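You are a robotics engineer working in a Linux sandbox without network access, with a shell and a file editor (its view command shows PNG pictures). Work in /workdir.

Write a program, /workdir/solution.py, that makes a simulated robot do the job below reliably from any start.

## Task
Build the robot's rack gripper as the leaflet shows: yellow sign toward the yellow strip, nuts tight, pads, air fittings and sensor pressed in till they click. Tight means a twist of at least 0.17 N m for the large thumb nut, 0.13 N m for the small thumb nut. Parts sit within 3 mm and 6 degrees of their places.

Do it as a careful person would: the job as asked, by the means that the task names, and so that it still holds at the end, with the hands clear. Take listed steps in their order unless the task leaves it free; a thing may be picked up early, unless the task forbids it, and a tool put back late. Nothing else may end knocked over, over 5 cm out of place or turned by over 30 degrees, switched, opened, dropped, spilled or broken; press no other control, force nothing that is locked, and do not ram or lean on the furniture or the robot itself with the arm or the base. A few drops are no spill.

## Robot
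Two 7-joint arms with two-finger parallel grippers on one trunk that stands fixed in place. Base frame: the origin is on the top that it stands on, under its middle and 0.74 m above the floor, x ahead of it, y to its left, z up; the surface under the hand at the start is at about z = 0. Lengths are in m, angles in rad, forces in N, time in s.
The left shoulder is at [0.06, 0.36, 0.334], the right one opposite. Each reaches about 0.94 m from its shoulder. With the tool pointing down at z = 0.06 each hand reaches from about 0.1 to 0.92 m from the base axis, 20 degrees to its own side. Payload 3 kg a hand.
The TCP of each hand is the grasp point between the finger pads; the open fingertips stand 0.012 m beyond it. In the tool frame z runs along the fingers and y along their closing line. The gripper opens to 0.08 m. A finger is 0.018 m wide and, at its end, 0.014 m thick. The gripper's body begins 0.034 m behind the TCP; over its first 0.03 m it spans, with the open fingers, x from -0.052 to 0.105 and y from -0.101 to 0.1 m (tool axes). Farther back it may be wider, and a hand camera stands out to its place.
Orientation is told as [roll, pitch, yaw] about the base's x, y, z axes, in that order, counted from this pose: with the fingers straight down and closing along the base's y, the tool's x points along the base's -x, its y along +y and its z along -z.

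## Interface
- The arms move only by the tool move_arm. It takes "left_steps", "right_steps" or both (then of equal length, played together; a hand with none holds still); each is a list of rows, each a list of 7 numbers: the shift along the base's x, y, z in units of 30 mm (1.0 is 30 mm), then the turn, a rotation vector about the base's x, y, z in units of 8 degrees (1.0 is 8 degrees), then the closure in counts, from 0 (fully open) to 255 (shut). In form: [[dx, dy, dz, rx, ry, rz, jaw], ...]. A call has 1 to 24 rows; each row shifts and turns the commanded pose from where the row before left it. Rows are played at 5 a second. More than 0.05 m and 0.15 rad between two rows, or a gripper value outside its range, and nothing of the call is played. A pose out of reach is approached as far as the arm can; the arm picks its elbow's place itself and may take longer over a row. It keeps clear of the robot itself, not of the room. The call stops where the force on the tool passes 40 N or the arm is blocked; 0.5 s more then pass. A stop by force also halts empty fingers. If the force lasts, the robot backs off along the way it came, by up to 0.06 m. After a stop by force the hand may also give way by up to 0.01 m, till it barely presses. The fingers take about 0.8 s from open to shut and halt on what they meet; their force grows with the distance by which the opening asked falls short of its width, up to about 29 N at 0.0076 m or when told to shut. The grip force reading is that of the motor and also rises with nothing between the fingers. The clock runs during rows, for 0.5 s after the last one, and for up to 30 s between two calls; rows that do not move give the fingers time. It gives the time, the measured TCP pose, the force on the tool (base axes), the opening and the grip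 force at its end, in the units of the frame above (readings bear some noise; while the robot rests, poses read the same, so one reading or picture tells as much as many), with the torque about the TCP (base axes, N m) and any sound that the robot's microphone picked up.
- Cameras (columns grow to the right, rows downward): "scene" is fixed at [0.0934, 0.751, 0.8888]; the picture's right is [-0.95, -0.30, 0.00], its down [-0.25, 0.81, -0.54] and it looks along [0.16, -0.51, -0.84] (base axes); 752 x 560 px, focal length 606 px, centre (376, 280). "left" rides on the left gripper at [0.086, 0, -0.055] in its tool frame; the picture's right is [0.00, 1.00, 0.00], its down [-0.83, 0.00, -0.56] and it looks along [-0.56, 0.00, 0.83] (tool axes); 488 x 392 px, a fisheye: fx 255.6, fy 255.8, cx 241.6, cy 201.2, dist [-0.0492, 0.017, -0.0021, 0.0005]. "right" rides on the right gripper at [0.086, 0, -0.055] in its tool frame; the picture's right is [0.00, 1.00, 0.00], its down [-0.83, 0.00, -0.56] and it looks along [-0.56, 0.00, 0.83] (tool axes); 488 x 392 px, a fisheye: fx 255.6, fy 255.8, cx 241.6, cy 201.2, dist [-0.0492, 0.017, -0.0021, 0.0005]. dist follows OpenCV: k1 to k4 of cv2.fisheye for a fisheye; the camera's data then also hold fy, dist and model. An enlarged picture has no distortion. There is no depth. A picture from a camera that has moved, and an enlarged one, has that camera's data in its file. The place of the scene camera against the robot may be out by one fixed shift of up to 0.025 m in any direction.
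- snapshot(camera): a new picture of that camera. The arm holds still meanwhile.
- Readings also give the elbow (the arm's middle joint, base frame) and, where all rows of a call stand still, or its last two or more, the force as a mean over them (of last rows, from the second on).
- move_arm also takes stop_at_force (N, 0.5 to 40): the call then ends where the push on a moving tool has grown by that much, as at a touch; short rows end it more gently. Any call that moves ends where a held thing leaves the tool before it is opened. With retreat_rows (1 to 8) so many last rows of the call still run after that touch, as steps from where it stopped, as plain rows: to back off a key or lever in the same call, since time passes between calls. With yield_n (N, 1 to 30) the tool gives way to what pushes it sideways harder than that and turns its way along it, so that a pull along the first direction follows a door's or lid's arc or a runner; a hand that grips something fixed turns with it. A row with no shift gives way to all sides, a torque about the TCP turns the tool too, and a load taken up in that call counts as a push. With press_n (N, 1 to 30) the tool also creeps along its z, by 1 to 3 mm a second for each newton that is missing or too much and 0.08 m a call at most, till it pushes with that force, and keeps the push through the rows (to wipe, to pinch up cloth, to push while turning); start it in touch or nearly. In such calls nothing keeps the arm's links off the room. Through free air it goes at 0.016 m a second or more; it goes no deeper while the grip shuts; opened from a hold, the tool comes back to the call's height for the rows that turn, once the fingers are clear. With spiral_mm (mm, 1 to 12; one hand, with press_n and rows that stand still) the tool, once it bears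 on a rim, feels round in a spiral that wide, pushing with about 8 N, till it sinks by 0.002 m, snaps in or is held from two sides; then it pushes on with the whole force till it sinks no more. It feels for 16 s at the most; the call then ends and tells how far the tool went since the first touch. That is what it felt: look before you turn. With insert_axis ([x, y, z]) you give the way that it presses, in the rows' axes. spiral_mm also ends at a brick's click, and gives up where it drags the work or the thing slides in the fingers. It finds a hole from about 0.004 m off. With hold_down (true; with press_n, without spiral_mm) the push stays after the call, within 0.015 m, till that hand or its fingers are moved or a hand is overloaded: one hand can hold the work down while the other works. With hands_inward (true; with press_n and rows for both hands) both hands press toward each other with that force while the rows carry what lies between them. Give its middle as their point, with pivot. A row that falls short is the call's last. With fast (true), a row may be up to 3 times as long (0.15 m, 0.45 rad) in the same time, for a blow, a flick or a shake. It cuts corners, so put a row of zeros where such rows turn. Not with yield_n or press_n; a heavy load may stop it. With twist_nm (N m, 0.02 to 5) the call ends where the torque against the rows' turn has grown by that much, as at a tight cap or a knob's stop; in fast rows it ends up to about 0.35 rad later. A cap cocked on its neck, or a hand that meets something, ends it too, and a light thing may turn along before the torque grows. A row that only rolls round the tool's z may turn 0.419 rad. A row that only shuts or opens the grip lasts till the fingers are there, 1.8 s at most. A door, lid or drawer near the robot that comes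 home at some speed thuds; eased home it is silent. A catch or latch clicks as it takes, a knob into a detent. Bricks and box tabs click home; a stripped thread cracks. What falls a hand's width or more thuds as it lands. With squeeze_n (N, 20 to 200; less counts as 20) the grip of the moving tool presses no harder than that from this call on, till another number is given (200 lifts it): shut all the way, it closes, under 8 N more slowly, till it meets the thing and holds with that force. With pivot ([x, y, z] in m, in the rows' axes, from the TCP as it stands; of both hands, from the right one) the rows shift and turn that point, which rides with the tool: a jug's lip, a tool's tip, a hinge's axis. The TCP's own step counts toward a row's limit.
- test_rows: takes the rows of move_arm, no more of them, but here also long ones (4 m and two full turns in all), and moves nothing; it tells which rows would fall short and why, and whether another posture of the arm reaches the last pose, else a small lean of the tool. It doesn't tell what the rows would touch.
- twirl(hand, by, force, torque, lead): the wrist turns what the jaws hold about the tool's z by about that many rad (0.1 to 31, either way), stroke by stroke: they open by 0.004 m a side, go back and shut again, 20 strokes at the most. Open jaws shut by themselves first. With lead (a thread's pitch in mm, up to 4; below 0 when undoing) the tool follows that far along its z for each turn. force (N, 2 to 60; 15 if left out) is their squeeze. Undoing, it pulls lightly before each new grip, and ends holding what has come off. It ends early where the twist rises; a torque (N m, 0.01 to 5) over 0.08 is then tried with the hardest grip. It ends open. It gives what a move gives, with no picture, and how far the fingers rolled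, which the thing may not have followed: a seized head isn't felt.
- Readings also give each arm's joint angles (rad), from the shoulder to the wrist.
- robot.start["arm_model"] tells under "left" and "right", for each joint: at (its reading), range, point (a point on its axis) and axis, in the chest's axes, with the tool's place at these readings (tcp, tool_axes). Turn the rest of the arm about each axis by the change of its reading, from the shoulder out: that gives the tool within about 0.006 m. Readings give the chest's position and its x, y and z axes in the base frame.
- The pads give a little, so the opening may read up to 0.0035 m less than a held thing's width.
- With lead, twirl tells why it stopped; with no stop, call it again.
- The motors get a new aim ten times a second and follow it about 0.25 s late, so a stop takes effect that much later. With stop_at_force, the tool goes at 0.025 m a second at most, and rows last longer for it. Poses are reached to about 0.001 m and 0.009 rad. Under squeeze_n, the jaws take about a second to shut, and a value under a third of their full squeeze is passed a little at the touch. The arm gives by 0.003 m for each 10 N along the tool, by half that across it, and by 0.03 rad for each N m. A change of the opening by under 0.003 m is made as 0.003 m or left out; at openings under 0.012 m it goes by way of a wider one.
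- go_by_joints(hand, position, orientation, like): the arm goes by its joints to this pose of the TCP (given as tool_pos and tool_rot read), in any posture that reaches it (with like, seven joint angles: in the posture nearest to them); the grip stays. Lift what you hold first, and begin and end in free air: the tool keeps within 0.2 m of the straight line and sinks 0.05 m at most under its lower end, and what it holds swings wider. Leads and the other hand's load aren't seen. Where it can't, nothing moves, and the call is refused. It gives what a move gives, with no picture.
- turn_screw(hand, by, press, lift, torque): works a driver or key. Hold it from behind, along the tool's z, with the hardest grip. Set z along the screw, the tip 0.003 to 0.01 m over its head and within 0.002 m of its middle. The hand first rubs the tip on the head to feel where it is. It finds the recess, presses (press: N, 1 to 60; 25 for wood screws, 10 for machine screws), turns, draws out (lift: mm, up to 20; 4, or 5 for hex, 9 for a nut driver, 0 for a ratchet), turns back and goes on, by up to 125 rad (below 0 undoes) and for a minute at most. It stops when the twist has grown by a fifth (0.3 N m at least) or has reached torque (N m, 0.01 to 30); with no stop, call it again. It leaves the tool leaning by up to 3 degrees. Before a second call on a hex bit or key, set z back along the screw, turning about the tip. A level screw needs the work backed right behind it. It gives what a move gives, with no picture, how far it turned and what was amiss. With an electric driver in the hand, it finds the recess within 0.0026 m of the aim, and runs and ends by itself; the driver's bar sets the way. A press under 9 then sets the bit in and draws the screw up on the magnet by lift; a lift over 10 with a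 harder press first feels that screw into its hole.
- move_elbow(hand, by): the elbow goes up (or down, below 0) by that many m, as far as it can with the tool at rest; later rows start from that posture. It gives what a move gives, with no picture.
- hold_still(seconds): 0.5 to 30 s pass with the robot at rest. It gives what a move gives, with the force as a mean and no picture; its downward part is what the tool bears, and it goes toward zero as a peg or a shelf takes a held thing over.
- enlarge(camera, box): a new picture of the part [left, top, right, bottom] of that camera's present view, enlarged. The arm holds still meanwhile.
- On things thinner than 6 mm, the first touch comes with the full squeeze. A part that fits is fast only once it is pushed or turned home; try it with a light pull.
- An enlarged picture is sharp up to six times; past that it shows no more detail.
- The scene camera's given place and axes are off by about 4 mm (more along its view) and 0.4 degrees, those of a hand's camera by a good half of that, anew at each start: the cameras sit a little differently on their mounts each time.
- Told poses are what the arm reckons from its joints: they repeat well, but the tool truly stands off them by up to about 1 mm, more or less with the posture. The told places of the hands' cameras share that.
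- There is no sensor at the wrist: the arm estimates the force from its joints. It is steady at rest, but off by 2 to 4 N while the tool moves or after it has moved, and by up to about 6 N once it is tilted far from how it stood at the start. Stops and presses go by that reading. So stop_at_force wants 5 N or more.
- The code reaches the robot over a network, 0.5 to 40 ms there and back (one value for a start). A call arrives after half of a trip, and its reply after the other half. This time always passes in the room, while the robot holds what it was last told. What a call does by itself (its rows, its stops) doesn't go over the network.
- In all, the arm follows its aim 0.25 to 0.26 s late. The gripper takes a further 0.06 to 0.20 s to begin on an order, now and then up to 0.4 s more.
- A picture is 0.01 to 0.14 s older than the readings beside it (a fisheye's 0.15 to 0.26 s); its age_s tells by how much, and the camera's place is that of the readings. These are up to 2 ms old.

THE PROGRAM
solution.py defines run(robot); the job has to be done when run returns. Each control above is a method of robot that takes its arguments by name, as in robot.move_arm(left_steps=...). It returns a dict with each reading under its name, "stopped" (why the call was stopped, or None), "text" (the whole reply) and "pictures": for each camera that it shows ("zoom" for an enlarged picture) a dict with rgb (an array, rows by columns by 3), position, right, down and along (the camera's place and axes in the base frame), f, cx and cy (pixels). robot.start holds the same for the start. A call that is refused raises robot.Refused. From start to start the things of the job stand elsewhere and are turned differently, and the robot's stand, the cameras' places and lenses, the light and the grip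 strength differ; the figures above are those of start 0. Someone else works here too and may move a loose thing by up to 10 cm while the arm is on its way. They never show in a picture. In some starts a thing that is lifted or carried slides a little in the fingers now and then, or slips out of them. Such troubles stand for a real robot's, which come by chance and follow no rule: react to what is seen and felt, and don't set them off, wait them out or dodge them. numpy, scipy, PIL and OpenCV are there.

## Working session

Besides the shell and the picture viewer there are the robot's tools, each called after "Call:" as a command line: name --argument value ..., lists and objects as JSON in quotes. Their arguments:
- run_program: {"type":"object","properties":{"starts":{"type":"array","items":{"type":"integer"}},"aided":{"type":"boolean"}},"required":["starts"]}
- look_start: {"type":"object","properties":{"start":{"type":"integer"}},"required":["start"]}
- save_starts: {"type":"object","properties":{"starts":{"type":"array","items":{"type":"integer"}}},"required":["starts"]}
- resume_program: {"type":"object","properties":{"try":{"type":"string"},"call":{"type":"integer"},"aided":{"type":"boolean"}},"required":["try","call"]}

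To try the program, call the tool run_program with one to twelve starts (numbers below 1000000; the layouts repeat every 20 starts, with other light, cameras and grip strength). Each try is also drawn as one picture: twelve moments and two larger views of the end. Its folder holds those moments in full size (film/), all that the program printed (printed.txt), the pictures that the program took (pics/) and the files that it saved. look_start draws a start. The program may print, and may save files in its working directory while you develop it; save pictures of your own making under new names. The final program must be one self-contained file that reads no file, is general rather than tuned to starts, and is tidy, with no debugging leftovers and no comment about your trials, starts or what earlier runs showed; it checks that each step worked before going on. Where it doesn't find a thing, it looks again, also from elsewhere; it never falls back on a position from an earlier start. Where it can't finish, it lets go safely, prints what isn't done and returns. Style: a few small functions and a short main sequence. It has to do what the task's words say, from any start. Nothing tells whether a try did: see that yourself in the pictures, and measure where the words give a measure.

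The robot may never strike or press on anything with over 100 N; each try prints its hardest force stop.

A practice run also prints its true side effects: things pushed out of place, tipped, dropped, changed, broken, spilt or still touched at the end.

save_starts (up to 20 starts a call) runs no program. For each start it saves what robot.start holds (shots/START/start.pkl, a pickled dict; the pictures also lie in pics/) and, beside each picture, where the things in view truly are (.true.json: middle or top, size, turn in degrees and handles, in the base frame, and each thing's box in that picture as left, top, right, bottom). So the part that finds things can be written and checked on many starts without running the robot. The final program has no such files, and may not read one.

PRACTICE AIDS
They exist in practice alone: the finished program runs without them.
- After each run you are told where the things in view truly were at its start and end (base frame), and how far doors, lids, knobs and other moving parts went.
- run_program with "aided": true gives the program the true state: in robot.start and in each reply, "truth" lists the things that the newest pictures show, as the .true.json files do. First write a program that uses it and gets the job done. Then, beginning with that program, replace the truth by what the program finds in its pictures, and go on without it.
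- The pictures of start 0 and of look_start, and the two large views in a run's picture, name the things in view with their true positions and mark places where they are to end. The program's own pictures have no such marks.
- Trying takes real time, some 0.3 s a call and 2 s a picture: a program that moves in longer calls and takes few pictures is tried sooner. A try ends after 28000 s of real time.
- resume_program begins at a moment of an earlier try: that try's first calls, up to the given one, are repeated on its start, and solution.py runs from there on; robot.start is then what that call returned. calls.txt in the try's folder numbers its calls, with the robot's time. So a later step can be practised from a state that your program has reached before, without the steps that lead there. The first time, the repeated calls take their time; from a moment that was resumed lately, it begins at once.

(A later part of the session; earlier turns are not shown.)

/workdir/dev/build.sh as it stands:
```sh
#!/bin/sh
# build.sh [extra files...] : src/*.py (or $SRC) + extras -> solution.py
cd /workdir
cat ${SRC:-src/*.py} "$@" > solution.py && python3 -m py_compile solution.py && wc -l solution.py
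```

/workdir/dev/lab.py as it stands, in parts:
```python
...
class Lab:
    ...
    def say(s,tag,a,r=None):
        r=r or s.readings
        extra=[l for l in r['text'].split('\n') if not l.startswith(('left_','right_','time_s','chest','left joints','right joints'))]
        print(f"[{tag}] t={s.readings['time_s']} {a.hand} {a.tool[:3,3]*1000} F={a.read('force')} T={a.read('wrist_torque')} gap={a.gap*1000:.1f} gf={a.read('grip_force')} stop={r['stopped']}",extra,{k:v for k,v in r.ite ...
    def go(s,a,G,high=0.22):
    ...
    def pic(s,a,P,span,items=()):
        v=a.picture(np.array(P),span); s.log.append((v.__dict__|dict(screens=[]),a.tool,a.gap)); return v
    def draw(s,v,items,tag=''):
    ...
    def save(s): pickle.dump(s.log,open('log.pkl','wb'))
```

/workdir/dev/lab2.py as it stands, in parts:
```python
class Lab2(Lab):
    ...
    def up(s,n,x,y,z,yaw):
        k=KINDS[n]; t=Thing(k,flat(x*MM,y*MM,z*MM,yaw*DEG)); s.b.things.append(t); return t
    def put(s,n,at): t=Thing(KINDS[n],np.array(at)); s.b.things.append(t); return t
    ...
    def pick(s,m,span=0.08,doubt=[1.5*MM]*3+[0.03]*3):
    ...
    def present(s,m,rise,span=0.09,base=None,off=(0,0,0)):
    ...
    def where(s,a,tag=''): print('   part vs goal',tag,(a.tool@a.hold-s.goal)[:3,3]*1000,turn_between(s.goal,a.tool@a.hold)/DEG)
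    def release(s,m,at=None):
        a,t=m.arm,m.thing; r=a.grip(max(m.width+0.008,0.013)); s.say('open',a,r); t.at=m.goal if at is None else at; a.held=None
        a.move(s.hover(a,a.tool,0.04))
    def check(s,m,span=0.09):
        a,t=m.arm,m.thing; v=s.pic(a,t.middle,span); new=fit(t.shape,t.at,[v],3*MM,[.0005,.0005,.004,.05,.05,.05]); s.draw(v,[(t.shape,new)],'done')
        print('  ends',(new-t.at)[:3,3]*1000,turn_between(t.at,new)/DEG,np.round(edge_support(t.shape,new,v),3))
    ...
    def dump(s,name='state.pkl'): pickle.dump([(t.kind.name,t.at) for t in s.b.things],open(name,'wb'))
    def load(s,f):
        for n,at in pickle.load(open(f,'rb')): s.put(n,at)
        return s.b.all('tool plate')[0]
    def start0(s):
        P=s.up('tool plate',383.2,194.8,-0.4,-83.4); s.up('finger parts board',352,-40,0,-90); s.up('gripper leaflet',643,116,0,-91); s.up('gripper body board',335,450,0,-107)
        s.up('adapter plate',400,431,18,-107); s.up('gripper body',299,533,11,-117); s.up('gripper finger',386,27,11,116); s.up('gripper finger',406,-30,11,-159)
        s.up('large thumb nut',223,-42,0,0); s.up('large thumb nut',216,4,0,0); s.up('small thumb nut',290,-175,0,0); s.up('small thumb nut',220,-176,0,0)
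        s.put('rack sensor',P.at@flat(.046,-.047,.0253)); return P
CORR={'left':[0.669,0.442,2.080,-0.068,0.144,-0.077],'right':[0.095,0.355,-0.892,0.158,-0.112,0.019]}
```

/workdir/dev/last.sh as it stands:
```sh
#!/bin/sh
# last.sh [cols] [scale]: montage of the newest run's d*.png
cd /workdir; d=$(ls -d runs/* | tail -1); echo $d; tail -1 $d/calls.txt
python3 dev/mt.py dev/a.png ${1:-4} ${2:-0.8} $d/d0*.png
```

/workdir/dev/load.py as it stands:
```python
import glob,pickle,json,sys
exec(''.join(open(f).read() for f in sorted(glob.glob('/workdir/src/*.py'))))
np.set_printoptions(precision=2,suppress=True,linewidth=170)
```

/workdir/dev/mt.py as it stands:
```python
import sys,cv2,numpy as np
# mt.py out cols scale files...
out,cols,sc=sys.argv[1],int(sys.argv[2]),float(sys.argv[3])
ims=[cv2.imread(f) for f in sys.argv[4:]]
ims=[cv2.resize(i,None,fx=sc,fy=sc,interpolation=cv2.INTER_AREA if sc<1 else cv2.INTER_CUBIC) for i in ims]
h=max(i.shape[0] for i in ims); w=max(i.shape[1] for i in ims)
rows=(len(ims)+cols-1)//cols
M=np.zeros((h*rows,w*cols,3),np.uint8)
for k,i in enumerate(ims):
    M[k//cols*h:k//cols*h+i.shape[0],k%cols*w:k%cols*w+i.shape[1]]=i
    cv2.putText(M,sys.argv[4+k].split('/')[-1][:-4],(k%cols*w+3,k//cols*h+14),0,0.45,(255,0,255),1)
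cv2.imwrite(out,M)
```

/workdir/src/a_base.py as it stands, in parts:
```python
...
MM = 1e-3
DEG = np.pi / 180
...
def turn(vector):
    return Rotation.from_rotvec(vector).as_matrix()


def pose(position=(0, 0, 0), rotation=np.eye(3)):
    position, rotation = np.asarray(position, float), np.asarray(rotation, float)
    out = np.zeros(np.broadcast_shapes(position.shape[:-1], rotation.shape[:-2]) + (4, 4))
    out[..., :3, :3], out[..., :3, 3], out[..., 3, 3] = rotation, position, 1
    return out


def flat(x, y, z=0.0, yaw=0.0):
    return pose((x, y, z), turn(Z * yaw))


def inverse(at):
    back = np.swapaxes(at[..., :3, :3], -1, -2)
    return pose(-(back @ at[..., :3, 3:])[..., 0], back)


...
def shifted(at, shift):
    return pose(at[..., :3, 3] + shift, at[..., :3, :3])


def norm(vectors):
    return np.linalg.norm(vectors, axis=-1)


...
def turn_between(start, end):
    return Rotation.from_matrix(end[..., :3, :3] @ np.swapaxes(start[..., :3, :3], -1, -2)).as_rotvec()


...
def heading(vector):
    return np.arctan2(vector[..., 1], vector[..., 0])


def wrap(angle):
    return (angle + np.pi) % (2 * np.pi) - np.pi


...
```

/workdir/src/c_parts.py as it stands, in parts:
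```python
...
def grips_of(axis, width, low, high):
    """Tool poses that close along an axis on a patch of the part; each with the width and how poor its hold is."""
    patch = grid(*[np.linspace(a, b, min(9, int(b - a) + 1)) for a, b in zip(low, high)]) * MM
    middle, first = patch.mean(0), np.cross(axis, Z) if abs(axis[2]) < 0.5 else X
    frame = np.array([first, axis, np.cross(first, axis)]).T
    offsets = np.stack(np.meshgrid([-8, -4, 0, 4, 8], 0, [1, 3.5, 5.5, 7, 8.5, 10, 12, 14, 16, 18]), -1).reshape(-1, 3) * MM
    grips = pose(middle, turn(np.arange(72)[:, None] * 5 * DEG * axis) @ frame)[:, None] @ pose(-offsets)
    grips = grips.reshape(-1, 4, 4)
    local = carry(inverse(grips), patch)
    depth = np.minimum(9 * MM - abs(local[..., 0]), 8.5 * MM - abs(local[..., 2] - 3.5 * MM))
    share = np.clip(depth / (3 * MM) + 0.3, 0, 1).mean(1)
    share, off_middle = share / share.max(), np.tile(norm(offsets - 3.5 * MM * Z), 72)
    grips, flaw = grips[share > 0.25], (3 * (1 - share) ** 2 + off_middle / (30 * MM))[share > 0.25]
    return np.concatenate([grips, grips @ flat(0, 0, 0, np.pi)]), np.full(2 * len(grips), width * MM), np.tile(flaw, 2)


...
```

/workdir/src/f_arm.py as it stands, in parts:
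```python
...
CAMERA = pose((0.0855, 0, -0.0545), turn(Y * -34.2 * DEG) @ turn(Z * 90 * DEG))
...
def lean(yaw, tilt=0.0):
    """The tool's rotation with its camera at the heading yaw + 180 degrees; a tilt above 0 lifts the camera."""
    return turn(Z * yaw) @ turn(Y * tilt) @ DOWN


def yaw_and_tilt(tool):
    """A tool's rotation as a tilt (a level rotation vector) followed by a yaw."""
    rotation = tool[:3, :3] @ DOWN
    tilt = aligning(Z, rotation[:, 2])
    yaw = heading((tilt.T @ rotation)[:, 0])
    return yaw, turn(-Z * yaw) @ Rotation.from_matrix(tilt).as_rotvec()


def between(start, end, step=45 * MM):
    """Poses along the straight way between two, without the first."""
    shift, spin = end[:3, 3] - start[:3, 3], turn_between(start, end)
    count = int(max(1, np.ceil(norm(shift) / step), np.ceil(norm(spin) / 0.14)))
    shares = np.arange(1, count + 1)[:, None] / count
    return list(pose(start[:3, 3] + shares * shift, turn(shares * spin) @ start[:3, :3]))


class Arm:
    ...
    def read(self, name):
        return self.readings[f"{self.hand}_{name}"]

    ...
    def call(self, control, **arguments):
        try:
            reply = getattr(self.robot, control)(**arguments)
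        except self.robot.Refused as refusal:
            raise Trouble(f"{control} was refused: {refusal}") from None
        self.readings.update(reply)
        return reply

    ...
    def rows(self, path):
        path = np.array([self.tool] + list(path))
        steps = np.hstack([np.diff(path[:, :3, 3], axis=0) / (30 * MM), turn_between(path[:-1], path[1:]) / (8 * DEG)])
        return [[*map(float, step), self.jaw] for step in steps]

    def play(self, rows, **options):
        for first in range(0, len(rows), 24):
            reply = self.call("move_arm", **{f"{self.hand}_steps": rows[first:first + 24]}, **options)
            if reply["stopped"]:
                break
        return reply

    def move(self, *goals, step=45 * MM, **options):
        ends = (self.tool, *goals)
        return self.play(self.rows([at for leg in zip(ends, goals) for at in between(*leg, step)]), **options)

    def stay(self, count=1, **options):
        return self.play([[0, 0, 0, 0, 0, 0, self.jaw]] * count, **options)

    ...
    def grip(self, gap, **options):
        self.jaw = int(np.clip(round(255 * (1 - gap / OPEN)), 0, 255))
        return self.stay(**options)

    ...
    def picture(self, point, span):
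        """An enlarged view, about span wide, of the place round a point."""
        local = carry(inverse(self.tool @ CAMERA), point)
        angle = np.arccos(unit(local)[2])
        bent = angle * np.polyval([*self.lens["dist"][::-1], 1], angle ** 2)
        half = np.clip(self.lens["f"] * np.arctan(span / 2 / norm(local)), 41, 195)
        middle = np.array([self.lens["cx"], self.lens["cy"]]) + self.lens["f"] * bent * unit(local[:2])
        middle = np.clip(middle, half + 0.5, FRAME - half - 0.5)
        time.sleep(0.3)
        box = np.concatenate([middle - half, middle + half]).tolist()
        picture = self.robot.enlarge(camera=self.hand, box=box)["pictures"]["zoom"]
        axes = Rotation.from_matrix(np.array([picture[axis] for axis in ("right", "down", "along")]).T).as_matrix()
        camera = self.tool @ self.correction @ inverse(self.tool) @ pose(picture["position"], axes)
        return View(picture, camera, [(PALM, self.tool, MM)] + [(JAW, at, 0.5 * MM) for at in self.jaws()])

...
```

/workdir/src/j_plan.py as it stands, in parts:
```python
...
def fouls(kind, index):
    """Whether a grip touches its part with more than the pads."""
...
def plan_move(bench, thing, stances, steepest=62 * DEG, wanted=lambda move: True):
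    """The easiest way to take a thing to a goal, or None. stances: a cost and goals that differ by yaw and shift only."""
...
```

```bash
cd /workdir; dev/last.sh 5 0.65; head -c 9000 $(ls -d runs/* | tail -1)/printed.txt
```

```text
runs/010_start0
195 213.1 s move_arm
PICK adapter plate left 1.23 (np.float64(-107.0), array([0., 0., 0.]), array([400. , 431. ,  31.9])) (np.float64(-83.0), array([0., 0., 0.]), array([383.2, 194.8,  37.8]))
  refit [ 0.56 -0.04  0.48] [-0.25  0.07  0.13] [0.41 0.3 ]
   settle [ 0.13 -0.2   0.12]/8
[at] t=147.4 left [400.7 430.8  32.5] F=[-1.1, 2.4, -0.7] T=[-0.23, -0.07, 0.08] gap=66.0 gf=0.0 stop=None [] {}
[grip] t=149.2 left [400.8 430.8  32.5] F=[-1.0, 2.4, -0.6] T=[-0.27, -0.07, 0.1] gap=49.5 gf=28.8 stop=None [] {}
[lift] t=150.6 left [399.8 430.8  82.4] F=[-1.7, 1.2, -2.9] T=[0.02, -0.07, -0.06] gap=49.5 gf=29.2 stop=None [] {}
held moved in hand (tool axes) [-0.43  1.03  0.22] [ 0.04  0.17 -0.11] [0.35 0.31]
held moved in hand (tool axes) [-0.34 -0.5  -0.15] [-0.02 -0.08 -0.16] [0.35 0.3 ]
  target moved [ 0.42 -0.04  0.39]
   settle [-0.58 -0.41  1.51]/4 [ 0.07 -0.02 -0.08]/5
[over] t=155.5 left [383.1 195.4  68.3] F=[-1.9, -0.1, -2.4] T=[0.19, -0.27, 0.08] gap=49.5 gf=28.4 stop=None [] {'2.50 times; it has an f, cx and cy of its own': ''}
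   part vs goal  [ 0.07 -0.02 29.92] [-0.28  0.09 -0.03]
[down] t=157.5 left [382.9 195.8  38.7] F=[-0.5, 1.6, -3.1] T=[0.01, 0.01, -0.1] gap=49.5 gf=28.5 stop=stopped in row 1 (left hand): the force on the tool passed its limit at 40 N (the readings are from after the stop); the commanded pose is now the measured one ['stops so far: 1, the hardest at 40 N', 'stopped in row 1 (left hand): the force on the tool passed its limit at 40 N (the readings are from after the stop); the commanded pose is now the measured one'] {'stops so far': '1, the hardest at 40 N'}
   part vs goal  [-0.13  0.38  0.32] [-0.28  0.09 -0.03]
[open] t=158.4 left [383.1 195.7  38.6] F=[-0.2, 2.1, -1.7] T=[-0.05, -0.07, -0.06] gap=57.4 gf=0.1 stop=None ['stops so far: 1, the hardest at 40 N'] {'stops so far': '1, the hardest at 40 N'}
  ends [1.09 0.23 0.5 ] [-0.16  0.55 -0.  ] [0.42 0.33]
PICK gripper body left 1.08 (np.float64(153.0), array([0., 0., 0.]), array([299., 533.,  42.])) (np.float64(-173.0), array([0., 0., 0.]), array([383.2, 194.8,  62.9]))
  refit [ 0.52 -1.05  0.57] [ 0.02  0.12 -0.01] [0.95 0.79]
   settle [0.07 0.35 0.23]/7
[at] t=172.0 left [299.6 532.3  42.8] F=[-0.3, 2.6, -1.0] T=[-0.22, -0.07, 0.01] gap=60.5 gf=0.0 stop=None ['stops so far: 1, the hardest at 40 N'] {'stops so far': '1, the hardest at 40 N'}
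[grip] t=173.4 left [299.5 532.5  42.3] F=[-2.8, 0.4, 10.6] T=[-0.98, 0.04, -0.06] gap=44.0 gf=29.2 stop=None ['stops so far: 1, the hardest at 40 N'] {'stops so far': '1, the hardest at 40 N'}
[lift] t=177.2 left [299.3 532.2  92.5] F=[-1.3, 0.7, -5.4] T=[0.06, -0.17, 0.02] gap=44.0 gf=28.8 stop=None ['stops so far: 1, the hardest at 40 N'] {'stops so far': '1, the hardest at 40 N'}
held moved in hand (tool axes) [0.16 0.75 0.03] [ 0.3  -0.03 -0.05] [0.76 0.61]
held moved in hand (tool axes) [-0.24  0.1  -0.16] [-0.11  0.04 -0.07] [0.77 0.62]
  target moved [-0.08 -0.63  0.34]
   settle [-0.27  0.67  1.87]/6 [-0.22 -0.12  0.26]/7
[over] t=192.2 left [382.6 194.7  85.1] F=[0.0, 1.1, -6.2] T=[0.01, -0.08, 0.02] gap=44.0 gf=28.7 stop=None ['stops so far: 1, the hardest at 40 N'] {'2.50 times; it has an f, cx and cy of its own': '', 'stops so far': '1, the hardest at 40 N'}
   part vs goal  [-0.22 -0.12 22.26] [ 0.33 -0.01 -0.24]
[down] t=193.9 left [383.8 195.   64.2] F=[0.8, 0.9, -2.8] T=[0.01, 0.19, -0.03] gap=44.0 gf=28.5 stop=stopped in row 1 (left hand): the force on the tool changed by as much as was asked; the commanded pose now lies on the row's line, as far along as the tool got ['stops so far: 1, the hardest at 40 N', "stopped in row 1 (left hand): the force on the tool changed by as much as was asked; the commanded pose now lies on the row's line, as far along as the tool got"] {'stops so far': '1, the hardest at 40 N'}
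   part vs goal  [1.11 0.23 1.36] [ 0.42 -0.23  0.28]
[open] t=194.9 left [383.8 195.   63.2] F=[-0.9, 1.5, 0.7] T=[-0.05, -0.1, 0.08] gap=51.9 gf=0.1 stop=None ['stops so far: 1, the hardest at 40 N'] {'stops so far': '1, the hardest at 40 N'}
  ends [ 0.73 -0.77  0.34] [-0.06  0.03  0.29] [0.97 0.77]
PICK large thumb nut left 0.65 (np.float64(-165.0), array([0., 0., 0.]), array([219.14, -43.04,  15.5 ])) (np.float64(-68.0), array([0., 0., 0.]), array([391.34, 133.47,  53.4 ]))
  refit [ 0.48 -0.65  0.43] [ 0.45 -0.21  0.02] [0.1  0.08]
   settle [ 0.11 -0.26 -0.2 ]/8
[at] t=203.1 left [219.7 -44.   15.7] F=[-1.5, 0.9, -0.4] T=[-0.08, -0.07, 0.11] gap=35.0 gf=0.0 stop=None ['stops so far: 1, the hardest at 40 N'] {'stops so far': '1, the hardest at 40 N'}
[grip] t=204.0 left [219.7 -44.   15.7] F=[-1.5, 0.9, -0.4] T=[-0.09, -0.07, 0.12] gap=22.0 gf=29.4 stop=None ['stops so far: 1, the hardest at 40 N'] {'stops so far': '1, the hardest at 40 N'}
[lift] t=205.3 left [219.1 -43.4  66.3] F=[-0.2, 0.4, -2.0] T=[-0.02, -0.01, -0.02] gap=22.0 gf=29.1 stop=None ['stops so far: 1, the hardest at 40 N'] {'stops so far': '1, the hardest at 40 N'}
held moved in hand (tool axes) [-0.44  1.31  0.38] [-0.01 -0.45 -0.24] [0.07 0.07]
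held moved in hand (tool axes) [-0.69 -1.05 -0.27] [-0.42 -0.11 -0.4 ] [0.07 0.06]
  target moved [ 0.25 -0.27  0.19]
   settle [-1.22 -0.28  1.61]/10 [0.2  0.21 0.44]/4
[over] t=211.8 left [391.2 134.3  69.9] F=[-0.7, 0.2, 0.9] T=[-0.01, -0.03, 0.04] gap=22.0 gf=29.4 stop=None ['stops so far: 1, the hardest at 40 N'] {'2.50 times; it has an f, cx and cy of its own': '', 'stops so far': '1, the hardest at 40 N'}
   part vs goal  [ 0.2   0.21 16.44] [ 0.18  0.12 -0.11]
[down] t=213.1 left [391.2 134.   59.7] F=[-2.2, 1.4, 0.6] T=[-0.17, -0.14, 0.04] gap=21.8 gf=28.8 stop=stopped in row 1 (left hand): the force on the tool changed by as much as was asked; the commanded pose now lies on the row's line, as far along as the tool got ['stops so far: 1, the hardest at 40 N', "stopped in row 1 (left hand): the force on the tool changed by as much as was asked; the commanded pose now lies on the row's line, as far along as the tool got"] {'stops so far': '1, the hardest at 40 N'}
   part vs goal  [ 0.16 -0.12  6.23] [ 0.06  0.26 -0.11]
yaw in plate 14.704365753029675 hold [[0.9677904761088814, 0.2515094359554079, 0.01116234645297313, 0.0027285014859117773], [0.251534433182812, -0.9678479572277413, -0.0008721315782122117, 0.0002317846872864071], [0.010584104891063316, 0.003651755123346373, -0.9999373187396163, 0.015413805897114732], [0.0, 0.0, 0.0, 1.0]]
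```

View /workdir/dev/a.png

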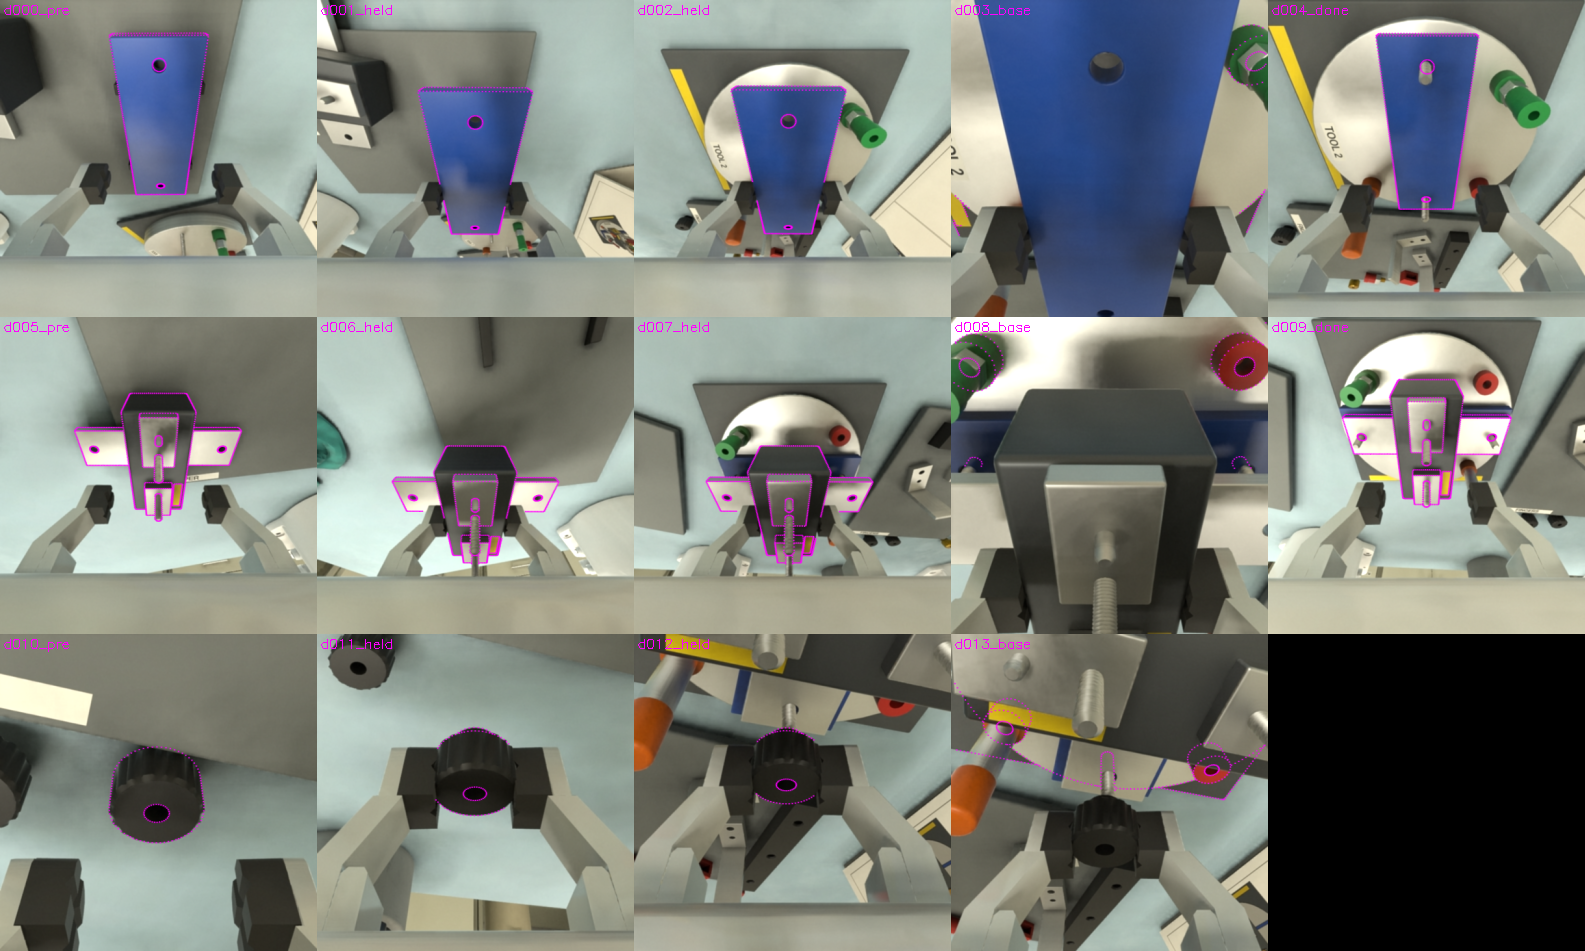

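```bash
cd /workdir && cat > dev/t2.py <<'E'
exec(open('dev/load.py').read())
for r in ('007','009','010'):
  for v,tool,gap in pickle.load(open(f'runs/{r}_start0/log.pkl','rb')):
    c=inverse(tool)@v['camera']; print(r,c[:3,3]*1000,turn_between(CAMERA,c)*1000,gap)
E
python3 dev/t2.py; cat runs/010_start0/pics/*zoom*.json | head -c 900; ls runs/010_start0/pics | head -5; ls runs/010_start0/pics | wc -l
```

```text
007 [ 85.76  -0.63 -55.34] [ 0.45 -0.6  -0.52] 0.0801
007 [ 85.7   -0.56 -55.2 ] [-0.59  2.85  2.11] 0.0801
007 [ 85.17  -0.88 -54.83] [-1.25  0.39 -4.61] 0.0801
007 [ 84.94   0.54 -55.05] [-0.14 -1.02 -2.75] 0.0801
007 [ 84.61  -0.4  -53.61] [ 2.26 -0.9  -0.45] 0.0801
007 [ 85.47  -0.25 -53.79] [ 0.04 -1.25 -1.3 ] 0.0801
007 [ 85.9   -0.29 -53.76] [-0.42  0.77  2.66] 0.0801
007 [ 86.25   0.72 -53.35] [0.36 0.11 3.13] 0.0801
007 [ 85.94  -0.13 -54.38] [ 2.12 -2.37 -0.22] 0.0801
007 [ 85.24   0.45 -54.43] [ 3.36 -2.76 -2.87] 0.0801
007 [ 85.22   0.36 -54.59] [ 3.07 -2.66 -0.53] 0.0121
007 [ 85.63   0.01 -54.63] [ 3.06 -1.84  0.56] 0.0121
007 [ 85.48   0.08 -54.7 ] [ 2.56 -1.96 -1.14] 0.0121
007 [ 85.8    0.6  -54.17] [ 3.58 -1.66 -2.86] 0.0301
009 [ 85.08   0.14 -55.29] [ 3.34 -2.84 -1.43] 0.0301
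009 [ 85.71   0.28 -54.41] [ 5.15 -3.01  0.13] 0.0301
009 [ 84.73   0.32 -55.22] [2.35 1.83 0.39] 0.0301
009 [ 85.8    0.57 -54.73] [ 4.63 -0.38  0.74] 0.0301
009 [ 86.21   0.4  -54.26] [ 2.87 -2.88 -0.41] 0.0125
009 [ 85.6    0.66 -54.32] [ 3.33 -3.26 -0.41] 0.0125
009 [ 85.4    0.71 -54.45] [ 3.54 -2.98 -0.53] 0.0125
009 [ 85.51   0.56 -54.47] [ 2.87 -2.63 -0.77] 0.0125
009 [ 85.32   0.4  -54.34] [ 2.19 -1.68  0.15] 0.0205
010 [ 85.79   0.36 -52.7 ] [-1.48  1.01 -5.04] 0.066
010 [ 86.1    1.33 -52.94] [-1.29  1.33 -0.96] 0.0495
010 [ 85.73   0.63 -53.11] [-0.52  1.55 -2.75] 0.0495
010 [ 85.82   0.74 -53.11] [-0.6   1.59 -2.71] 0.0495
010 [ 85.71   0.72 -53.28] [ 1.07  3.92 -2.12] 0.0574
010 [ 86.71   0.65 -53.14] [-1.14  1.14 -1.45] 0.0605
010 [ 87.09   0.97 -53.27] [-0.27  1.98 -1.79] 0.044
010 [ 86.6    0.94 -53.26] [-1.08  1.77 -2.28] 0.044
010 [ 86.59   1.04 -53.36] [-1.07  1.81 -2.1 ] 0.044
010 [ 86.62   0.85 -53.08] [-0.95  2.09 -1.71] 0.0519
010 [ 86.63   1.03 -53.24] [-2.97  1.22 -1.32] 0.035
010 [ 86.41   1.33 -53.04] [-2.67  2.19 -1.6 ] 0.022
010 [ 85.46   0.34 -53.11] [-0.38  1.81 -0.73] 0.022
010 [ 85.46   0.34 -53.11] [-0.3   1.81 -0.46] 0.022
{"position": [0.4095, 0.2577, 0.1893], "right": [-0.6314, -0.7754, -0.0026], "down": [-0.681, 0.5562, -0.4763], "along": [0.3708, -0.2991, -0.8792], "f": 639.0, "cx": 247.7, "cy": -43.9, "age_s": 0.174}{"position": [0.4261, 0.5118, 0.1164], "right": [0.9557, -0.294, 0.0023], "down": [-0.2439, -0.7882, 0.565], "along": [-0.1644, -0.5405, -0.8251], "f": 245.7, "cx": 248.5, "cy": 175.3, "age_s": 0.156}{"position": [0.4256, 0.5128, 0.1366], "right": [0.9583, -0.2856, -0.0049], "down": [-0.2322, -0.789, 0.5688], "along": [-0.1663, -0.544, -0.8224], "f": 200.1, "cx": 243.6, "cy": 218.0, "age_s": 0.184}{"position": [0.3731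, 0.2797, 0.1247], "right": [0.9932, 0.1159, -0.0027], "down": [0.0972, -0.8197, 0.5645], "along": [0.0633, -0.561, -0.8254], "f": 201.2, "cx": 237.6, "cy": 216.4, "age_s": 0.17}{"position": [0.3732, 0.2798, 0.1247], "right": [0.9932, 0.1159, -0.0026], "down": [0.0971, -0.8197156_zoom.json
156_zoom.png
167_zoom.json
167_zoom.png
173_zoom.json
30
```

```bash
cd /workdir && cat > dev/x5.py <<'E'

def run(robot):
    b=Lab2(robot,corr=CORR); L,R=b.L,b.R; P=b.load('/workdir/runs/010_start0/state.pkl'); b.b.busy=a=L; A=b.b.all
    def tr(): 
        return [(t['centre'],t['yaw']) for t in robot.snapshot(camera='left')['truth'] if 'large' in t['name'] and t['centre'][2]>0.03]
    for k in range(3): r=a.call('hold_still',seconds=0.5); b.say('still',a,r)
    r=a.stay(5,press_n=4); b.say('press',a,r)
    spin=lambda ang,n:[[0,0,0,0,0,ang/n/8,a.jaw]]*n
    r=a.play(spin(-50,7),press_n=4,twist_nm=0.2); b.say('turn',a,r); print(tr())
    for k in range(2):
        a.grip(0.030); a.play(spin(60,8)); a.grip(0); b.say('regrip',a)
        r=a.play(spin(-60,8),press_n=4,twist_nm=0.2); b.say('turn',a,r); print(tr())
    r=a.move(shifted(a.tool,Z*0.004),step=MM); b.say('pull',a,r); r=a.move(shifted(a.tool,-Z*0.002)); b.say('back',a,r)
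    a.grip(0.030); a.play(spin(35,5)); print('yaw',(yaw_and_tilt(a.tool)[0]-heading(P.at[:3,0]))/DEG)
    r=a.call('twirl',hand='left',by=6.28,force=15,torque=0.22,lead=1.0); b.say('twirl',a,r); print(tr(),'yaw',(yaw_and_tilt(a.tool)[0]-heading(P.at[:3,0]))/DEG)
    R.move(shifted(R.tool,-Z*0.1))
    for k in range(8): r=R.call('hold_still',seconds=0.5); print(R.tool[:3,3]*1000,R.read('tool_rot'),R.read('force'))
E
dev/build.sh dev/const.py dev/lab.py dev/lab2.py dev/x5.py
```

```text
1028 solution.py
```

Call:
resume_program --try "010_start0" --call 195 --aided true

```text
start 0: the program ran to its end; ended at 268 s after 31 calls; force stops 1, the hardest at 40 N; side effects: none; picture: runs/011_start0/film.png
truly, at the start (base frame, m): tool plate middle [0.38, 0.195, 0.026], turned -83.0 degrees; adapter plate middle [0.4, 0.431, 0.022], turned -107.0 degrees; gripper body middle [0.299, 0.533, 0.041], turned -117.0 degrees; gripper finger middle [0.386, 0.027, 0.035], turned 116.0 degrees; gripper finger middle [0.406, -0.03, 0.035], turned -159.0 degrees; large thumb nut middle [0.223, -0.042, 0.009], turned 169.0 degrees; small thumb nut middle [0.29, -0.175, 0.008], turned 178.0 degrees; finger pad middle [0.389, -0.106, 0.018], turned -30.0 degrees; large thumb nut middle [0.216, 0.004, 0.009], turned 10.0 degrees; small thumb nut middle [0.22, -0.176, 0.008], turned -134.0 degrees; finger pad middle [0.435, -0.144, 0.018], turned 179.0 degrees; green air fitting middle [0.421, -0.226, 0.007], turned 132.0 degrees; red air fitting middle [0.334, -0.112, 0.018], turned 168.0 degrees; rack sensor middle [0.444, -0.1, 0.043], turned -90.0 degrees; gripper leaflet middle [0.643, 0.116, 0.133], turned -91.0 degrees; finger parts board middle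 [0.352, -0.04, 0.012], turned -90.0 degrees
truly, at the end (base frame, m): tool plate middle [0.38, 0.194, 0.026], turned -84.0 degrees; adapter plate middle [0.384, 0.195, 0.028], turned -84.0 degrees; gripper body middle [0.382, 0.194, 0.062], turned -84.0 degrees; gripper finger middle [0.386, 0.027, 0.035], turned 116.0 degrees; gripper finger middle [0.406, -0.03, 0.035], turned -159.0 degrees; large thumb nut middle [0.389, 0.137, 0.051], turned 100.0 degrees; large thumb nut middle [0.216, 0.004, 0.009], turned 10.0 degrees; green air fitting middle [0.424, 0.245, 0.044], turned 148.0 degrees; rack sensor middle [0.341, 0.144, 0.053], turned -50.0 degrees; finger parts board middle [0.352, -0.04, 0.012], turned -90.0 degrees; gripper leaflet middle [0.643, 0.116, 0.133], turned -91.0 degrees; gripper body board middle [0.333, 0.451, 0.009], turned -107.0 degrees
t 40 N'}
[press] t=217.4 left [391.1 134.2  67.2] F=[-2.6, 2.0, -2.0] T=[-0.06, -0.13, 0.06] gap=21.8 gf=28.9 stop=None ['stops so far: 1, the hardest at 40 N'] {'stops so far': '1, the hardest at 40 N'}
[turn] t=219.3 left [388.2 134.2  67.2] F=[-15.3, 2.8, 5.0] T=[0.1, -0.16, 0.15] gap=21.8 gf=28.5 stop=None ['stops so far: 1, the hardest at 40 N'] {'stops so far': '1, the hardest at 40 N'}
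[([0.39, 0.137, 0.053], -142.0)]
[regrip] t=223.8 left [391.8 133.9  65.7] F=[-0.7, 0.3, -0.5] T=[0.04, -0.13, 0.04] gap=23.1 gf=28.9 stop=None ['stops so far: 1, the hardest at 40 N'] {'stops so far': '1, the hardest at 40 N'}
[turn] t=226.0 left [387.8 133.7  65.7] F=[-12.0, 1.7, 6.6] T=[-0.22, 0.28, 0.03] gap=23.1 gf=29.1 stop=None ['stops so far: 1, the hardest at 40 N'] {'stops so far': '1, the hardest at 40 N'}
[([0.39, 0.137, 0.053], 158.0)]
[regrip] t=230.4 left [392.4 133.4  65.3] F=[1.6, -1.1, -0.2] T=[-0.02, -0.02, 0.02] gap=23.1 gf=28.6 stop=None ['stops so far: 1, the hardest at 40 N'] {'stops so far': '1, the hardest at 40 N'}
[turn] t=232.6 left [387.7 133.2  65.3] F=[-13.5, 1.4, 4.8] T=[0.01, 0.32, 0.0] gap=23.1 gf=29.6 stop=None ['stops so far: 1, the hardest at 40 N'] {'stops so far': '1, the hardest at 40 N'}
[([0.39, 0.137, 0.052], 100.0)]
[pull] t=234.1 left [387.7 133.3  65.3] F=[-8.6, -1.7, -9.4] T=[0.0, 0.12, -0.04] gap=23.1 gf=28.9 stop=None ['stops so far: 1, the hardest at 40 N'] {'stops so far': '1, the hardest at 40 N'}
[back] t=234.9 left [387.7 133.3  65.3] F=[-10.6, -0.6, -1.9] T=[0.06, 0.17, -0.03] gap=23.1 gf=29.3 stop=None ['stops so far: 1, the hardest at 40 N'] {'stops so far': '1, the hardest at 40 N'}
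yaw -0.07734374523299176
[twirl] t=258.5 left [389.7 137.5  66.5] F=[-0.9, 0.9, -1.1] T=[-0.02, -0.12, -0.03] gap=36.3 gf=0.1 stop=None ['stops so far: 1, the hardest at 40 N', 'fingers rolled: 6.283', 'strokes: 3'] {'stops so far': '1, the hardest at 40 N', 'fingers rolled': 6.283, 'strokes': 3}
[([0.389, 0.137, 0.051], 100.0)] yaw 179.5996138024652
[ 249.4 -679.7  319.3] [0.0, 0.001, -0.785] [0.0, -0.1, 0.0]
[ 249.4 -679.7  319.3] [0.0, 0.001, -0.785] [-0.1, -0.1, 0.0]
[ 249.4 -679.7  319.3] [0.0, 0.001, -0.785] [0.0, -0.2, 0.0]
[ 249.4 -679.7  319.3] [0.0, 0.001, -0.785] [-0.1, -0.2, 0.0]
[ 249.4 -679.7  319.3] [0.0, 0.001, -0.785] [-0.1, -0.1, 0.0]
[ 249.4 -679.7  319.3] [0.0, 0.001, -0.785] [0.0, -0.1, 0.0]
[ 249.4 -679.7  319.3] [0.0, 0.001, -0.785] [0.0, -0.1, 0.0]
[ 249.4 -679.7  319.3] [0.0, 0.001, -0.785] [0.0, -0.1, 0.1]
```

```bash
cd /workdir; sed -i "s/,extra,{k:v for k,v in r.items.*/,[e for e in extra if not e.startswith(('stop'))])/" dev/lab.py; grep -n "extra" dev/lab.py | cut -c1-80; cat $(ls -d runs/* | tail -1)/printed.txt | sed "s/{.*//; s/'stops so far[^']*'//"| cut -c1-600
```

```text
15:        extra=[l for l in r['text'].split('\n') if not l.startswith(('left_',
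16:        print(f"[{tag}] t={s.readings['time_s']} {a.hand} {a.tool[:3,3]*1000}
[still] t=213.8 left [391.5 133.6  72.9] F=[-2.5, 1.9, -1.0] T=[-0.01, -0.15, 0.04] gap=21.8 gf=28.7 stop=None [] 
[still] t=214.9 left [391.5 133.6  72.9] F=[-2.6, 2.0, -0.9] T=[0.01, -0.14, 0.03] gap=21.8 gf=29.2 stop=None [] 
[still] t=215.9 left [391.5 133.6  73. ] F=[-2.5, 1.9, -0.9] T=[0.0, -0.14, 0.02] gap=21.8 gf=28.8 stop=None [] 
[press] t=217.4 left [391.1 134.2  67.2] F=[-2.6, 2.0, -2.0] T=[-0.06, -0.13, 0.06] gap=21.8 gf=28.9 stop=None [] 
[turn] t=219.3 left [388.2 134.2  67.2] F=[-15.3, 2.8, 5.0] T=[0.1, -0.16, 0.15] gap=21.8 gf=28.5 stop=None [] 
[([0.39, 0.137, 0.053], -142.0)]
[regrip] t=223.8 left [391.8 133.9  65.7] F=[-0.7, 0.3, -0.5] T=[0.04, -0.13, 0.04] gap=23.1 gf=28.9 stop=None [] 
[turn] t=226.0 left [387.8 133.7  65.7] F=[-12.0, 1.7, 6.6] T=[-0.22, 0.28, 0.03] gap=23.1 gf=29.1 stop=None [] 
[([0.39, 0.137, 0.053], 158.0)]
[regrip] t=230.4 left [392.4 133.4  65.3] F=[1.6, -1.1, -0.2] T=[-0.02, -0.02, 0.02] gap=23.1 gf=28.6 stop=None [] 
[turn] t=232.6 left [387.7 133.2  65.3] F=[-13.5, 1.4, 4.8] T=[0.01, 0.32, 0.0] gap=23.1 gf=29.6 stop=None [] 
[([0.39, 0.137, 0.052], 100.0)]
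[pull] t=234.1 left [387.7 133.3  65.3] F=[-8.6, -1.7, -9.4] T=[0.0, 0.12, -0.04] gap=23.1 gf=28.9 stop=None [] 
[back] t=234.9 left [387.7 133.3  65.3] F=[-10.6, -0.6, -1.9] T=[0.06, 0.17, -0.03] gap=23.1 gf=29.3 stop=None [] 
yaw -0.07734374523299176
[twirl] t=258.5 left [389.7 137.5  66.5] F=[-0.9, 0.9, -1.1] T=[-0.02, -0.12, -0.03] gap=36.3 gf=0.1 stop=None [, 'fingers rolled: 6.283', 'strokes: 3'] 
[([0.389, 0.137, 0.051], 100.0)] yaw 179.5996138024652
[ 249.4 -679.7  319.3] [0.0, 0.001, -0.785] [0.0, -0.1, 0.0]
[ 249.4 -679.7  319.3] [0.0, 0.001, -0.785] [-0.1, -0.1, 0.0]
[ 249.4 -679.7  319.3] [0.0, 0.001, -0.785] [0.0, -0.2, 0.0]
[ 249.4 -679.7  319.3] [0.0, 0.001, -0.785] [-0.1, -0.2, 0.0]
[ 249.4 -679.7  319.3] [0.0, 0.001, -0.785] [-0.1, -0.1, 0.0]
[ 249.4 -679.7  319.3] [0.0, 0.001, -0.785] [0.0, -0.1, 0.0]
[ 249.4 -679.7  319.3] [0.0, 0.001, -0.785] [0.0, -0.1, 0.0]
[ 249.4 -679.7  319.3] [0.0, 0.001, -0.785] [0.0, -0.1, 0.1]
```

```bash
cd /workdir && python3 - <<'E'
s=open('src/f_arm.py').read()
s=s.replace('''    def move(self, *goals, step=45 * MM, **options):
        ends = (self.tool, *goals)
        return self.play(self.rows([at for leg in zip(ends, goals) for at in between(*leg, step)]), **options)
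''','''    def move(self, *goals, step=45 * MM, **options):
        path = [at for leg in zip((self.tool, *goals), goals) for at in between(*leg, step)]
        return self.play(self.rows(path + path[-1:] * 3), **options)
''')
s=s.replace("        time.sleep(0.3)\n","")
open('src/f_arm.py','w').write(s)
s=open('src/c_parts.py').read()
s=s.replace("off_middle / (30 * MM)","off_middle / (30 * MM)")
open('src/c_parts.py','w').write(s)
s=open('dev/lab.py').read()
s=s.replace("v=a.picture(np.array(P),span);","v=a.picture(np.array(P),span); c=inverse(a.tool)@v.camera; print('      cam',a.hand,c[:3,3]*1000,turn_between(CAMERA,c)*1000);")
open('dev/lab.py','w').write(s)
E
cat > dev/x6.py <<'E'

def run(robot):
    b=Lab2(robot,corr=CORR); L,R=b.L,b.R; P=b.start0(); A=b.b.all; b.b.things.pop(); b.up('rack sensor',444,-100,15,0)
    b.put('finger pad',[[-0.86278, 0.00336, 0.50558, 0.38419], [0.50558, 0.00284, 0.86277, -0.11448], [0.00146, 0.99999, -0.00415, 0.01731], [0.0, 0.0, 0.0, 1.0]])
    b.put('finger pad',[[0.99971, 8e-05, -0.02419, 0.43517], [-0.02419, -9e-05, -0.99971, -0.13404], [-8e-05, 1.0, -9e-05, 0.0173], [0.0, 0.0, 0.0, 1.0]])
    b.put('red air fitting',[[-0.2026, -0.00266, -0.97926, 0.35083], [-0.97926, 0.00055, 0.2026, -0.11791], [-0.0, 1.0, -0.00272, 0.01782], [0.0, 0.0, 0.0, 1.0]])
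    b.put('green air fitting',[[0.0597,0.49466,-0.86703,0.4367],[-0.0648,-0.86483,-0.49786,-0.21779],[-0.99611,0.08591,-0.01958,0.00678],[0,0,0,1]])
    def lower(m,T):
        a=m.arm
        r=a.move(shifted(T,-Z*0.002),step=1.5*MM,stop_at_force=7); b.say('down',a,r); a.stay(2); b.where(a)
        if (a.tool-T)[2,3]>0.003:
            r=a.stay(3,press_n=10,spiral_mm=4); b.say('spiral',a,r); b.where(a)
            r=a.move(shifted(a.tool,Z*((T-a.tool)[2,3]-0.002)),step=1.5*MM,stop_at_force=7); b.say('down',a,r); b.where(a)
    def tr(a,name): return [(t['centre'],t['yaw']) for t in robot.snapshot(camera=a.hand)['truth'] if name in t['name'] and t['centre'][2]>0.025]
    def nut(name,goal,twins,rise,base,half,pitch,width):
        t=A(name)[0]; g=t.kind.grips; keep=(norm(g[0][:,:2,3])<1e-4)&(g[0][:,2,2]<-0.9999)&(abs(g[0][:,2,3]-t.shape.corners[:,2].max()-0.003)<0.0016)&(abs(g[0][:,1,0])<1e-3)
        t.kind.grips=[c[keep] for c in g]; fouls.cache_clear(); print('grips',keep.sum())
        m=plan_move(b.b,t,[(0,goal@t.kind.twins[twins])],2*DEG); a=m.arm; b.pick(m)
        T=b.present(m,rise,base=base); b.where(a)
        r=a.move(shifted(T,Z*0.002),step=1.2*MM,stop_at_force=6); b.say('down',a,r); a.stay(2); b.where(a); print(tr(a,name))
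        mid=pose(b.goal[:3,3]+Z*(a.tool[2,3]-b.goal[2,3]),lean(yaw_and_tilt(a.tool)[0]))
        at=lambda ang,dz=0:pose(mid[:3,3]-Z*dz,turn(Z*ang*DEG)@mid[:3,:3])
        spin=lambda ang,n:[[0,0,0,0,0,ang/n/8,a.jaw]]*n
        r=a.play(spin(-half,7),press_n=4,twist_nm=0.2); b.say('turn',a,r); total=half
        for k in range(40):
            z=pitch*MM*total/360
            a.grip(width+0.006); a.move(at(0,z),at(half,z)); a.grip(0); F0=a.read('wrist_torque')[2]; y0=yaw_and_tilt(a.tool)[0]
            r=a.play(spin(-2*half,int(np.ceil(2*half/20))),twist_nm=0.12); done=wrap(y0-yaw_and_tilt(a.tool)[0])/DEG; total+=done
            b.say(f'stroke {k} {done:.0f} {total:.0f} T0={F0}',a,r)
            if k%6==5: print(tr(a,name))
            if r['stopped']: break
        print(tr(a,name))
        for k in range(16):
            if k%8==0:
                a.grip(width+0.006); a.move(at(0,z),at(half,z)); a.grip(0); b.say('regrip',a); print(tr(a,name))
            r=a.play(spin(-3,1)+spin(0,2)); b.say(f'tighten {yaw_and_tilt(a.tool)[0]/DEG:.1f}',a,r)
            if 'heard' in r: break
        print(tr(a,name),tr(a,'plate'),tr(a,'body'))
        b.release(m); b.check(m)
    for name,z,rise in (('adapter plate',.0243,.029),('gripper body',.0323,.021)):
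        t=A(name)[0]; m=plan_move(b.b,t,[(0,P.at@flat(0,0,z)@t.kind.twins)],2*DEG); a=m.arm; b.pick(m,0.18,[2*MM,2*MM,MM,.003,.003,.03])
        lower(m,b.present(m,rise,0.18)); b.release(m); b.check(m,0.18)
    nut('large thumb nut',P.at@flat(.058,0,.0383),[0,12],0.015,None,60,1.0,0.0244)
    B=A('gripper body')[0]; t=A('gripper finger')[0]
    m=plan_move(b.b,t,[(0,B.at@flat(0,.035,.040)@t.kind.twins)]); b.pick(m); lower(m,b.present(m,0.021,base=B)); b.release(m); b.check(m)
    nut('small thumb nut',B.at@flat(0,.020,.048),[6,18],0.013,B,38,0.8,0.0192)
    F=t; t=A('finger pad')[1]
    m=plan_move(b.b,t,[(0,F.at@flat(0,.020,.030)@t.kind.twins)]); a=m.arm; b.pick(m); T=b.present(m,0.019,base=F)
    r=a.move(shifted(T,-Z*0.003),step=1.2*MM,stop_at_force=7); b.say('down',a,r); a.stay(2); b.where(a)
    r=a.stay(3,press_n=28,spiral_mm=3,insert_axis=[0,0,-1]); b.say('spiral',a,r); b.where(a)
    b.release(m); b.check(m); print(tr(a,'pad'),tr(a,'finger'))
    b.dump(); b.save()
E
dev/build.sh dev/const.py dev/lab.py dev/lab2.py dev/x6.py
```

```text
1062 solution.py
```

Call:
run_program --starts '[0]' --aided true

```text
start 0: the program crashed; ended at 210 s after 137 calls; force stops 0; side effects: none; picture: runs/012_start0/film.png
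truly, at the start (base frame, m): tool plate middle [0.38, 0.195, 0.026], turned -83.0 degrees; adapter plate middle [0.4, 0.431, 0.022], turned -107.0 degrees; gripper body middle [0.299, 0.533, 0.041], turned -117.0 degrees; gripper finger middle [0.386, 0.027, 0.035], turned 116.0 degrees; gripper finger middle [0.406, -0.03, 0.035], turned -159.0 degrees; large thumb nut middle [0.223, -0.042, 0.009], turned 169.0 degrees; small thumb nut middle [0.29, -0.175, 0.008], turned 178.0 degrees; finger pad middle [0.389, -0.106, 0.018], turned -30.0 degrees; large thumb nut middle [0.216, 0.004, 0.009], turned 10.0 degrees; small thumb nut middle [0.22, -0.176, 0.008], turned -134.0 degrees; finger pad middle [0.435, -0.144, 0.018], turned 179.0 degrees; green air fitting middle [0.421, -0.226, 0.007], turned 132.0 degrees; red air fitting middle [0.334, -0.112, 0.018], turned 168.0 degrees; rack sensor middle [0.444, -0.1, 0.043], turned -90.0 degrees; gripper leaflet middle [0.643, 0.116, 0.133], turned -91.0 degrees; finger parts board middle [0.352, -0.04, 0.012], turned -90.0 degrees
truly, at the end (base frame, m): tool plate middle [0.38, 0.195, 0.026], turned -84.0 degrees; adapter plate middle [0.383, 0.196, 0.028], turned -83.0 degrees; gripper body middle [0.383, 0.194, 0.062], turned -84.0 degrees; gripper finger middle [0.418, 0.198, 0.096], turned -83.0 degrees; gripper finger middle [0.406, -0.03, 0.035], turned -159.0 degrees; large thumb nut middle [0.389, 0.137, 0.053], turned -40.0 degrees; small thumb nut middle [0.29, -0.175, 0.008], turned 178.0 degrees; finger pad middle [0.389, -0.106, 0.018], turned -30.0 degrees; large thumb nut middle [0.216, 0.004, 0.009], turned 10.0 degrees; small thumb nut middle [0.22, -0.176, 0.008], turned -134.0 degrees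; finger pad middle [0.435, -0.144, 0.018], turned 179.0 degrees; green air fitting middle [0.421, -0.226, 0.007], turned 132.0 degrees; red air fitting middle [0.334, -0.114, 0.018], turned -108.0 degrees; rack sensor middle [0.444, -0.1, 0.043], turned -90.0 degrees; gripper leaflet middle [0.643, 0.116, 0.133], turned -91.0 degrees; finger parts board middle [0.352, -0.04, 0.012], turned -90.0 degrees
eft [389.9 137.1  64.6] F=[0.1, 1.1, -2.0] T=[-0.02, 0.13, 0.05] gap=33.0 gf=0.0 stop=None []
      cam left [ 85.42  -0.07 -52.9 ] [-0.75  2.71 -3.08]
  ends [-0.02 -0.04  1.09] [ 0.29 -0.46  0.03] [0.1  0.02]
PICK gripper finger left 0.01 (np.float64(116.0), array([0., 0., 0.]), array([368.02,  18.23,  47.5 ])) (np.float64(-83.0), array([0., 0., 0.]), array([437.84, 201.12, 108.4 ]))
      cam left [ 86.87  -0.05 -53.21] [-2.37  3.31 -1.14]
  refit [-0.38  0.44 -0.03] [ 0.15 -0.15  0.12] [0.32 0.26]
   settle [-0.13 -0.1   0.1 ]/6
[at] t=189.4 left [367.5  18.5  47.5] F=[0.5, 1.5, -1.7] T=[-0.07, 0.04, 0.2] gap=22.0 gf=0.1 stop=None []
[grip] t=190.5 left [367.5  18.5  47.4] F=[0.5, 1.4, -1.6] T=[-0.08, 0.04, 0.2] gap=5.5 gf=28.8 stop=None []
[lift] t=192.4 left [368.   17.9  97.2] F=[-0.9, 1.0, -2.0] T=[-0.11, -0.06, -0.03] gap=5.5 gf=28.8 stop=None []
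      cam left [ 86.4    0.19 -52.97] [-1.48  2.91 -1.92]
held moved in hand (tool axes) [-0.07  0.14 -0.17] [-0.21  0.23  0.08] [0.26 0.21]
      cam left [ 85.46   0.25 -53.26] [-2.2   1.04 -2.51]
held moved in hand (tool axes) [-0.81  0.15 -0.55] [-0.09 -0.52  0.11] [0.26 0.22]
      cam left [ 85.46   0.25 -53.26] [-2.2   1.04 -2.51]
  target moved [-0.03 -1.17  0.55]
   settle [0.93 0.39 1.68]/6 [-0.17 -0.21  0.58]/6
[over] t=202.5 left [437.3 200.8 130.7] F=[-1.7, 2.7, -0.8] T=[-0.16, -0.21, 0.03] gap=5.5 gf=29.5 stop=None []
[down] t=207.0 left [437.9 200.3 108.4] F=[0.1, 2.2, 1.9] T=[-0.36, 0.14, 0.11] gap=5.5 gf=29.1 stop=None []
   part vs goal  [ 0.43 -0.64  0.27] [0.06 0.02 0.43]
[open] t=208.9 left [436.7 200.  106.2] F=[0.4, 3.3, -2.9] T=[-0.34, 0.06, 0.04] gap=13.6 gf=0.0 stop=None []
      cam left [ 85.58   0.68 -53.07] [-1.4   0.91 -2.43]
  ends [ 0.48 -1.03  1.32] [ 0.02 -0.13  0.55] [0.32 0.26]
grips 4
Traceback (most recent call last):
  File "solution.py", line 1056, in run
    nut('small thumb nut',B.at@flat(0,.020,.048),[6,18],0.013,B,38,0.8,0.0192)
    ~~~^^^^^^^^^^^^^^^^^^^^^^^^^^^^^^^^^^^^^^^^^^^^^^^^^^^^^^^^^^^^^^^^^^^^^^^
  File "solution.py", line 1028, in nut
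    m=plan_move(b.b,t,[(0,goal@t.kind.twins[twins])],2*DEG); a=m.arm; b.pick(m)
                                                               ^^^^^
AttributeError: 'NoneType' object has no attribute 'arm'
```

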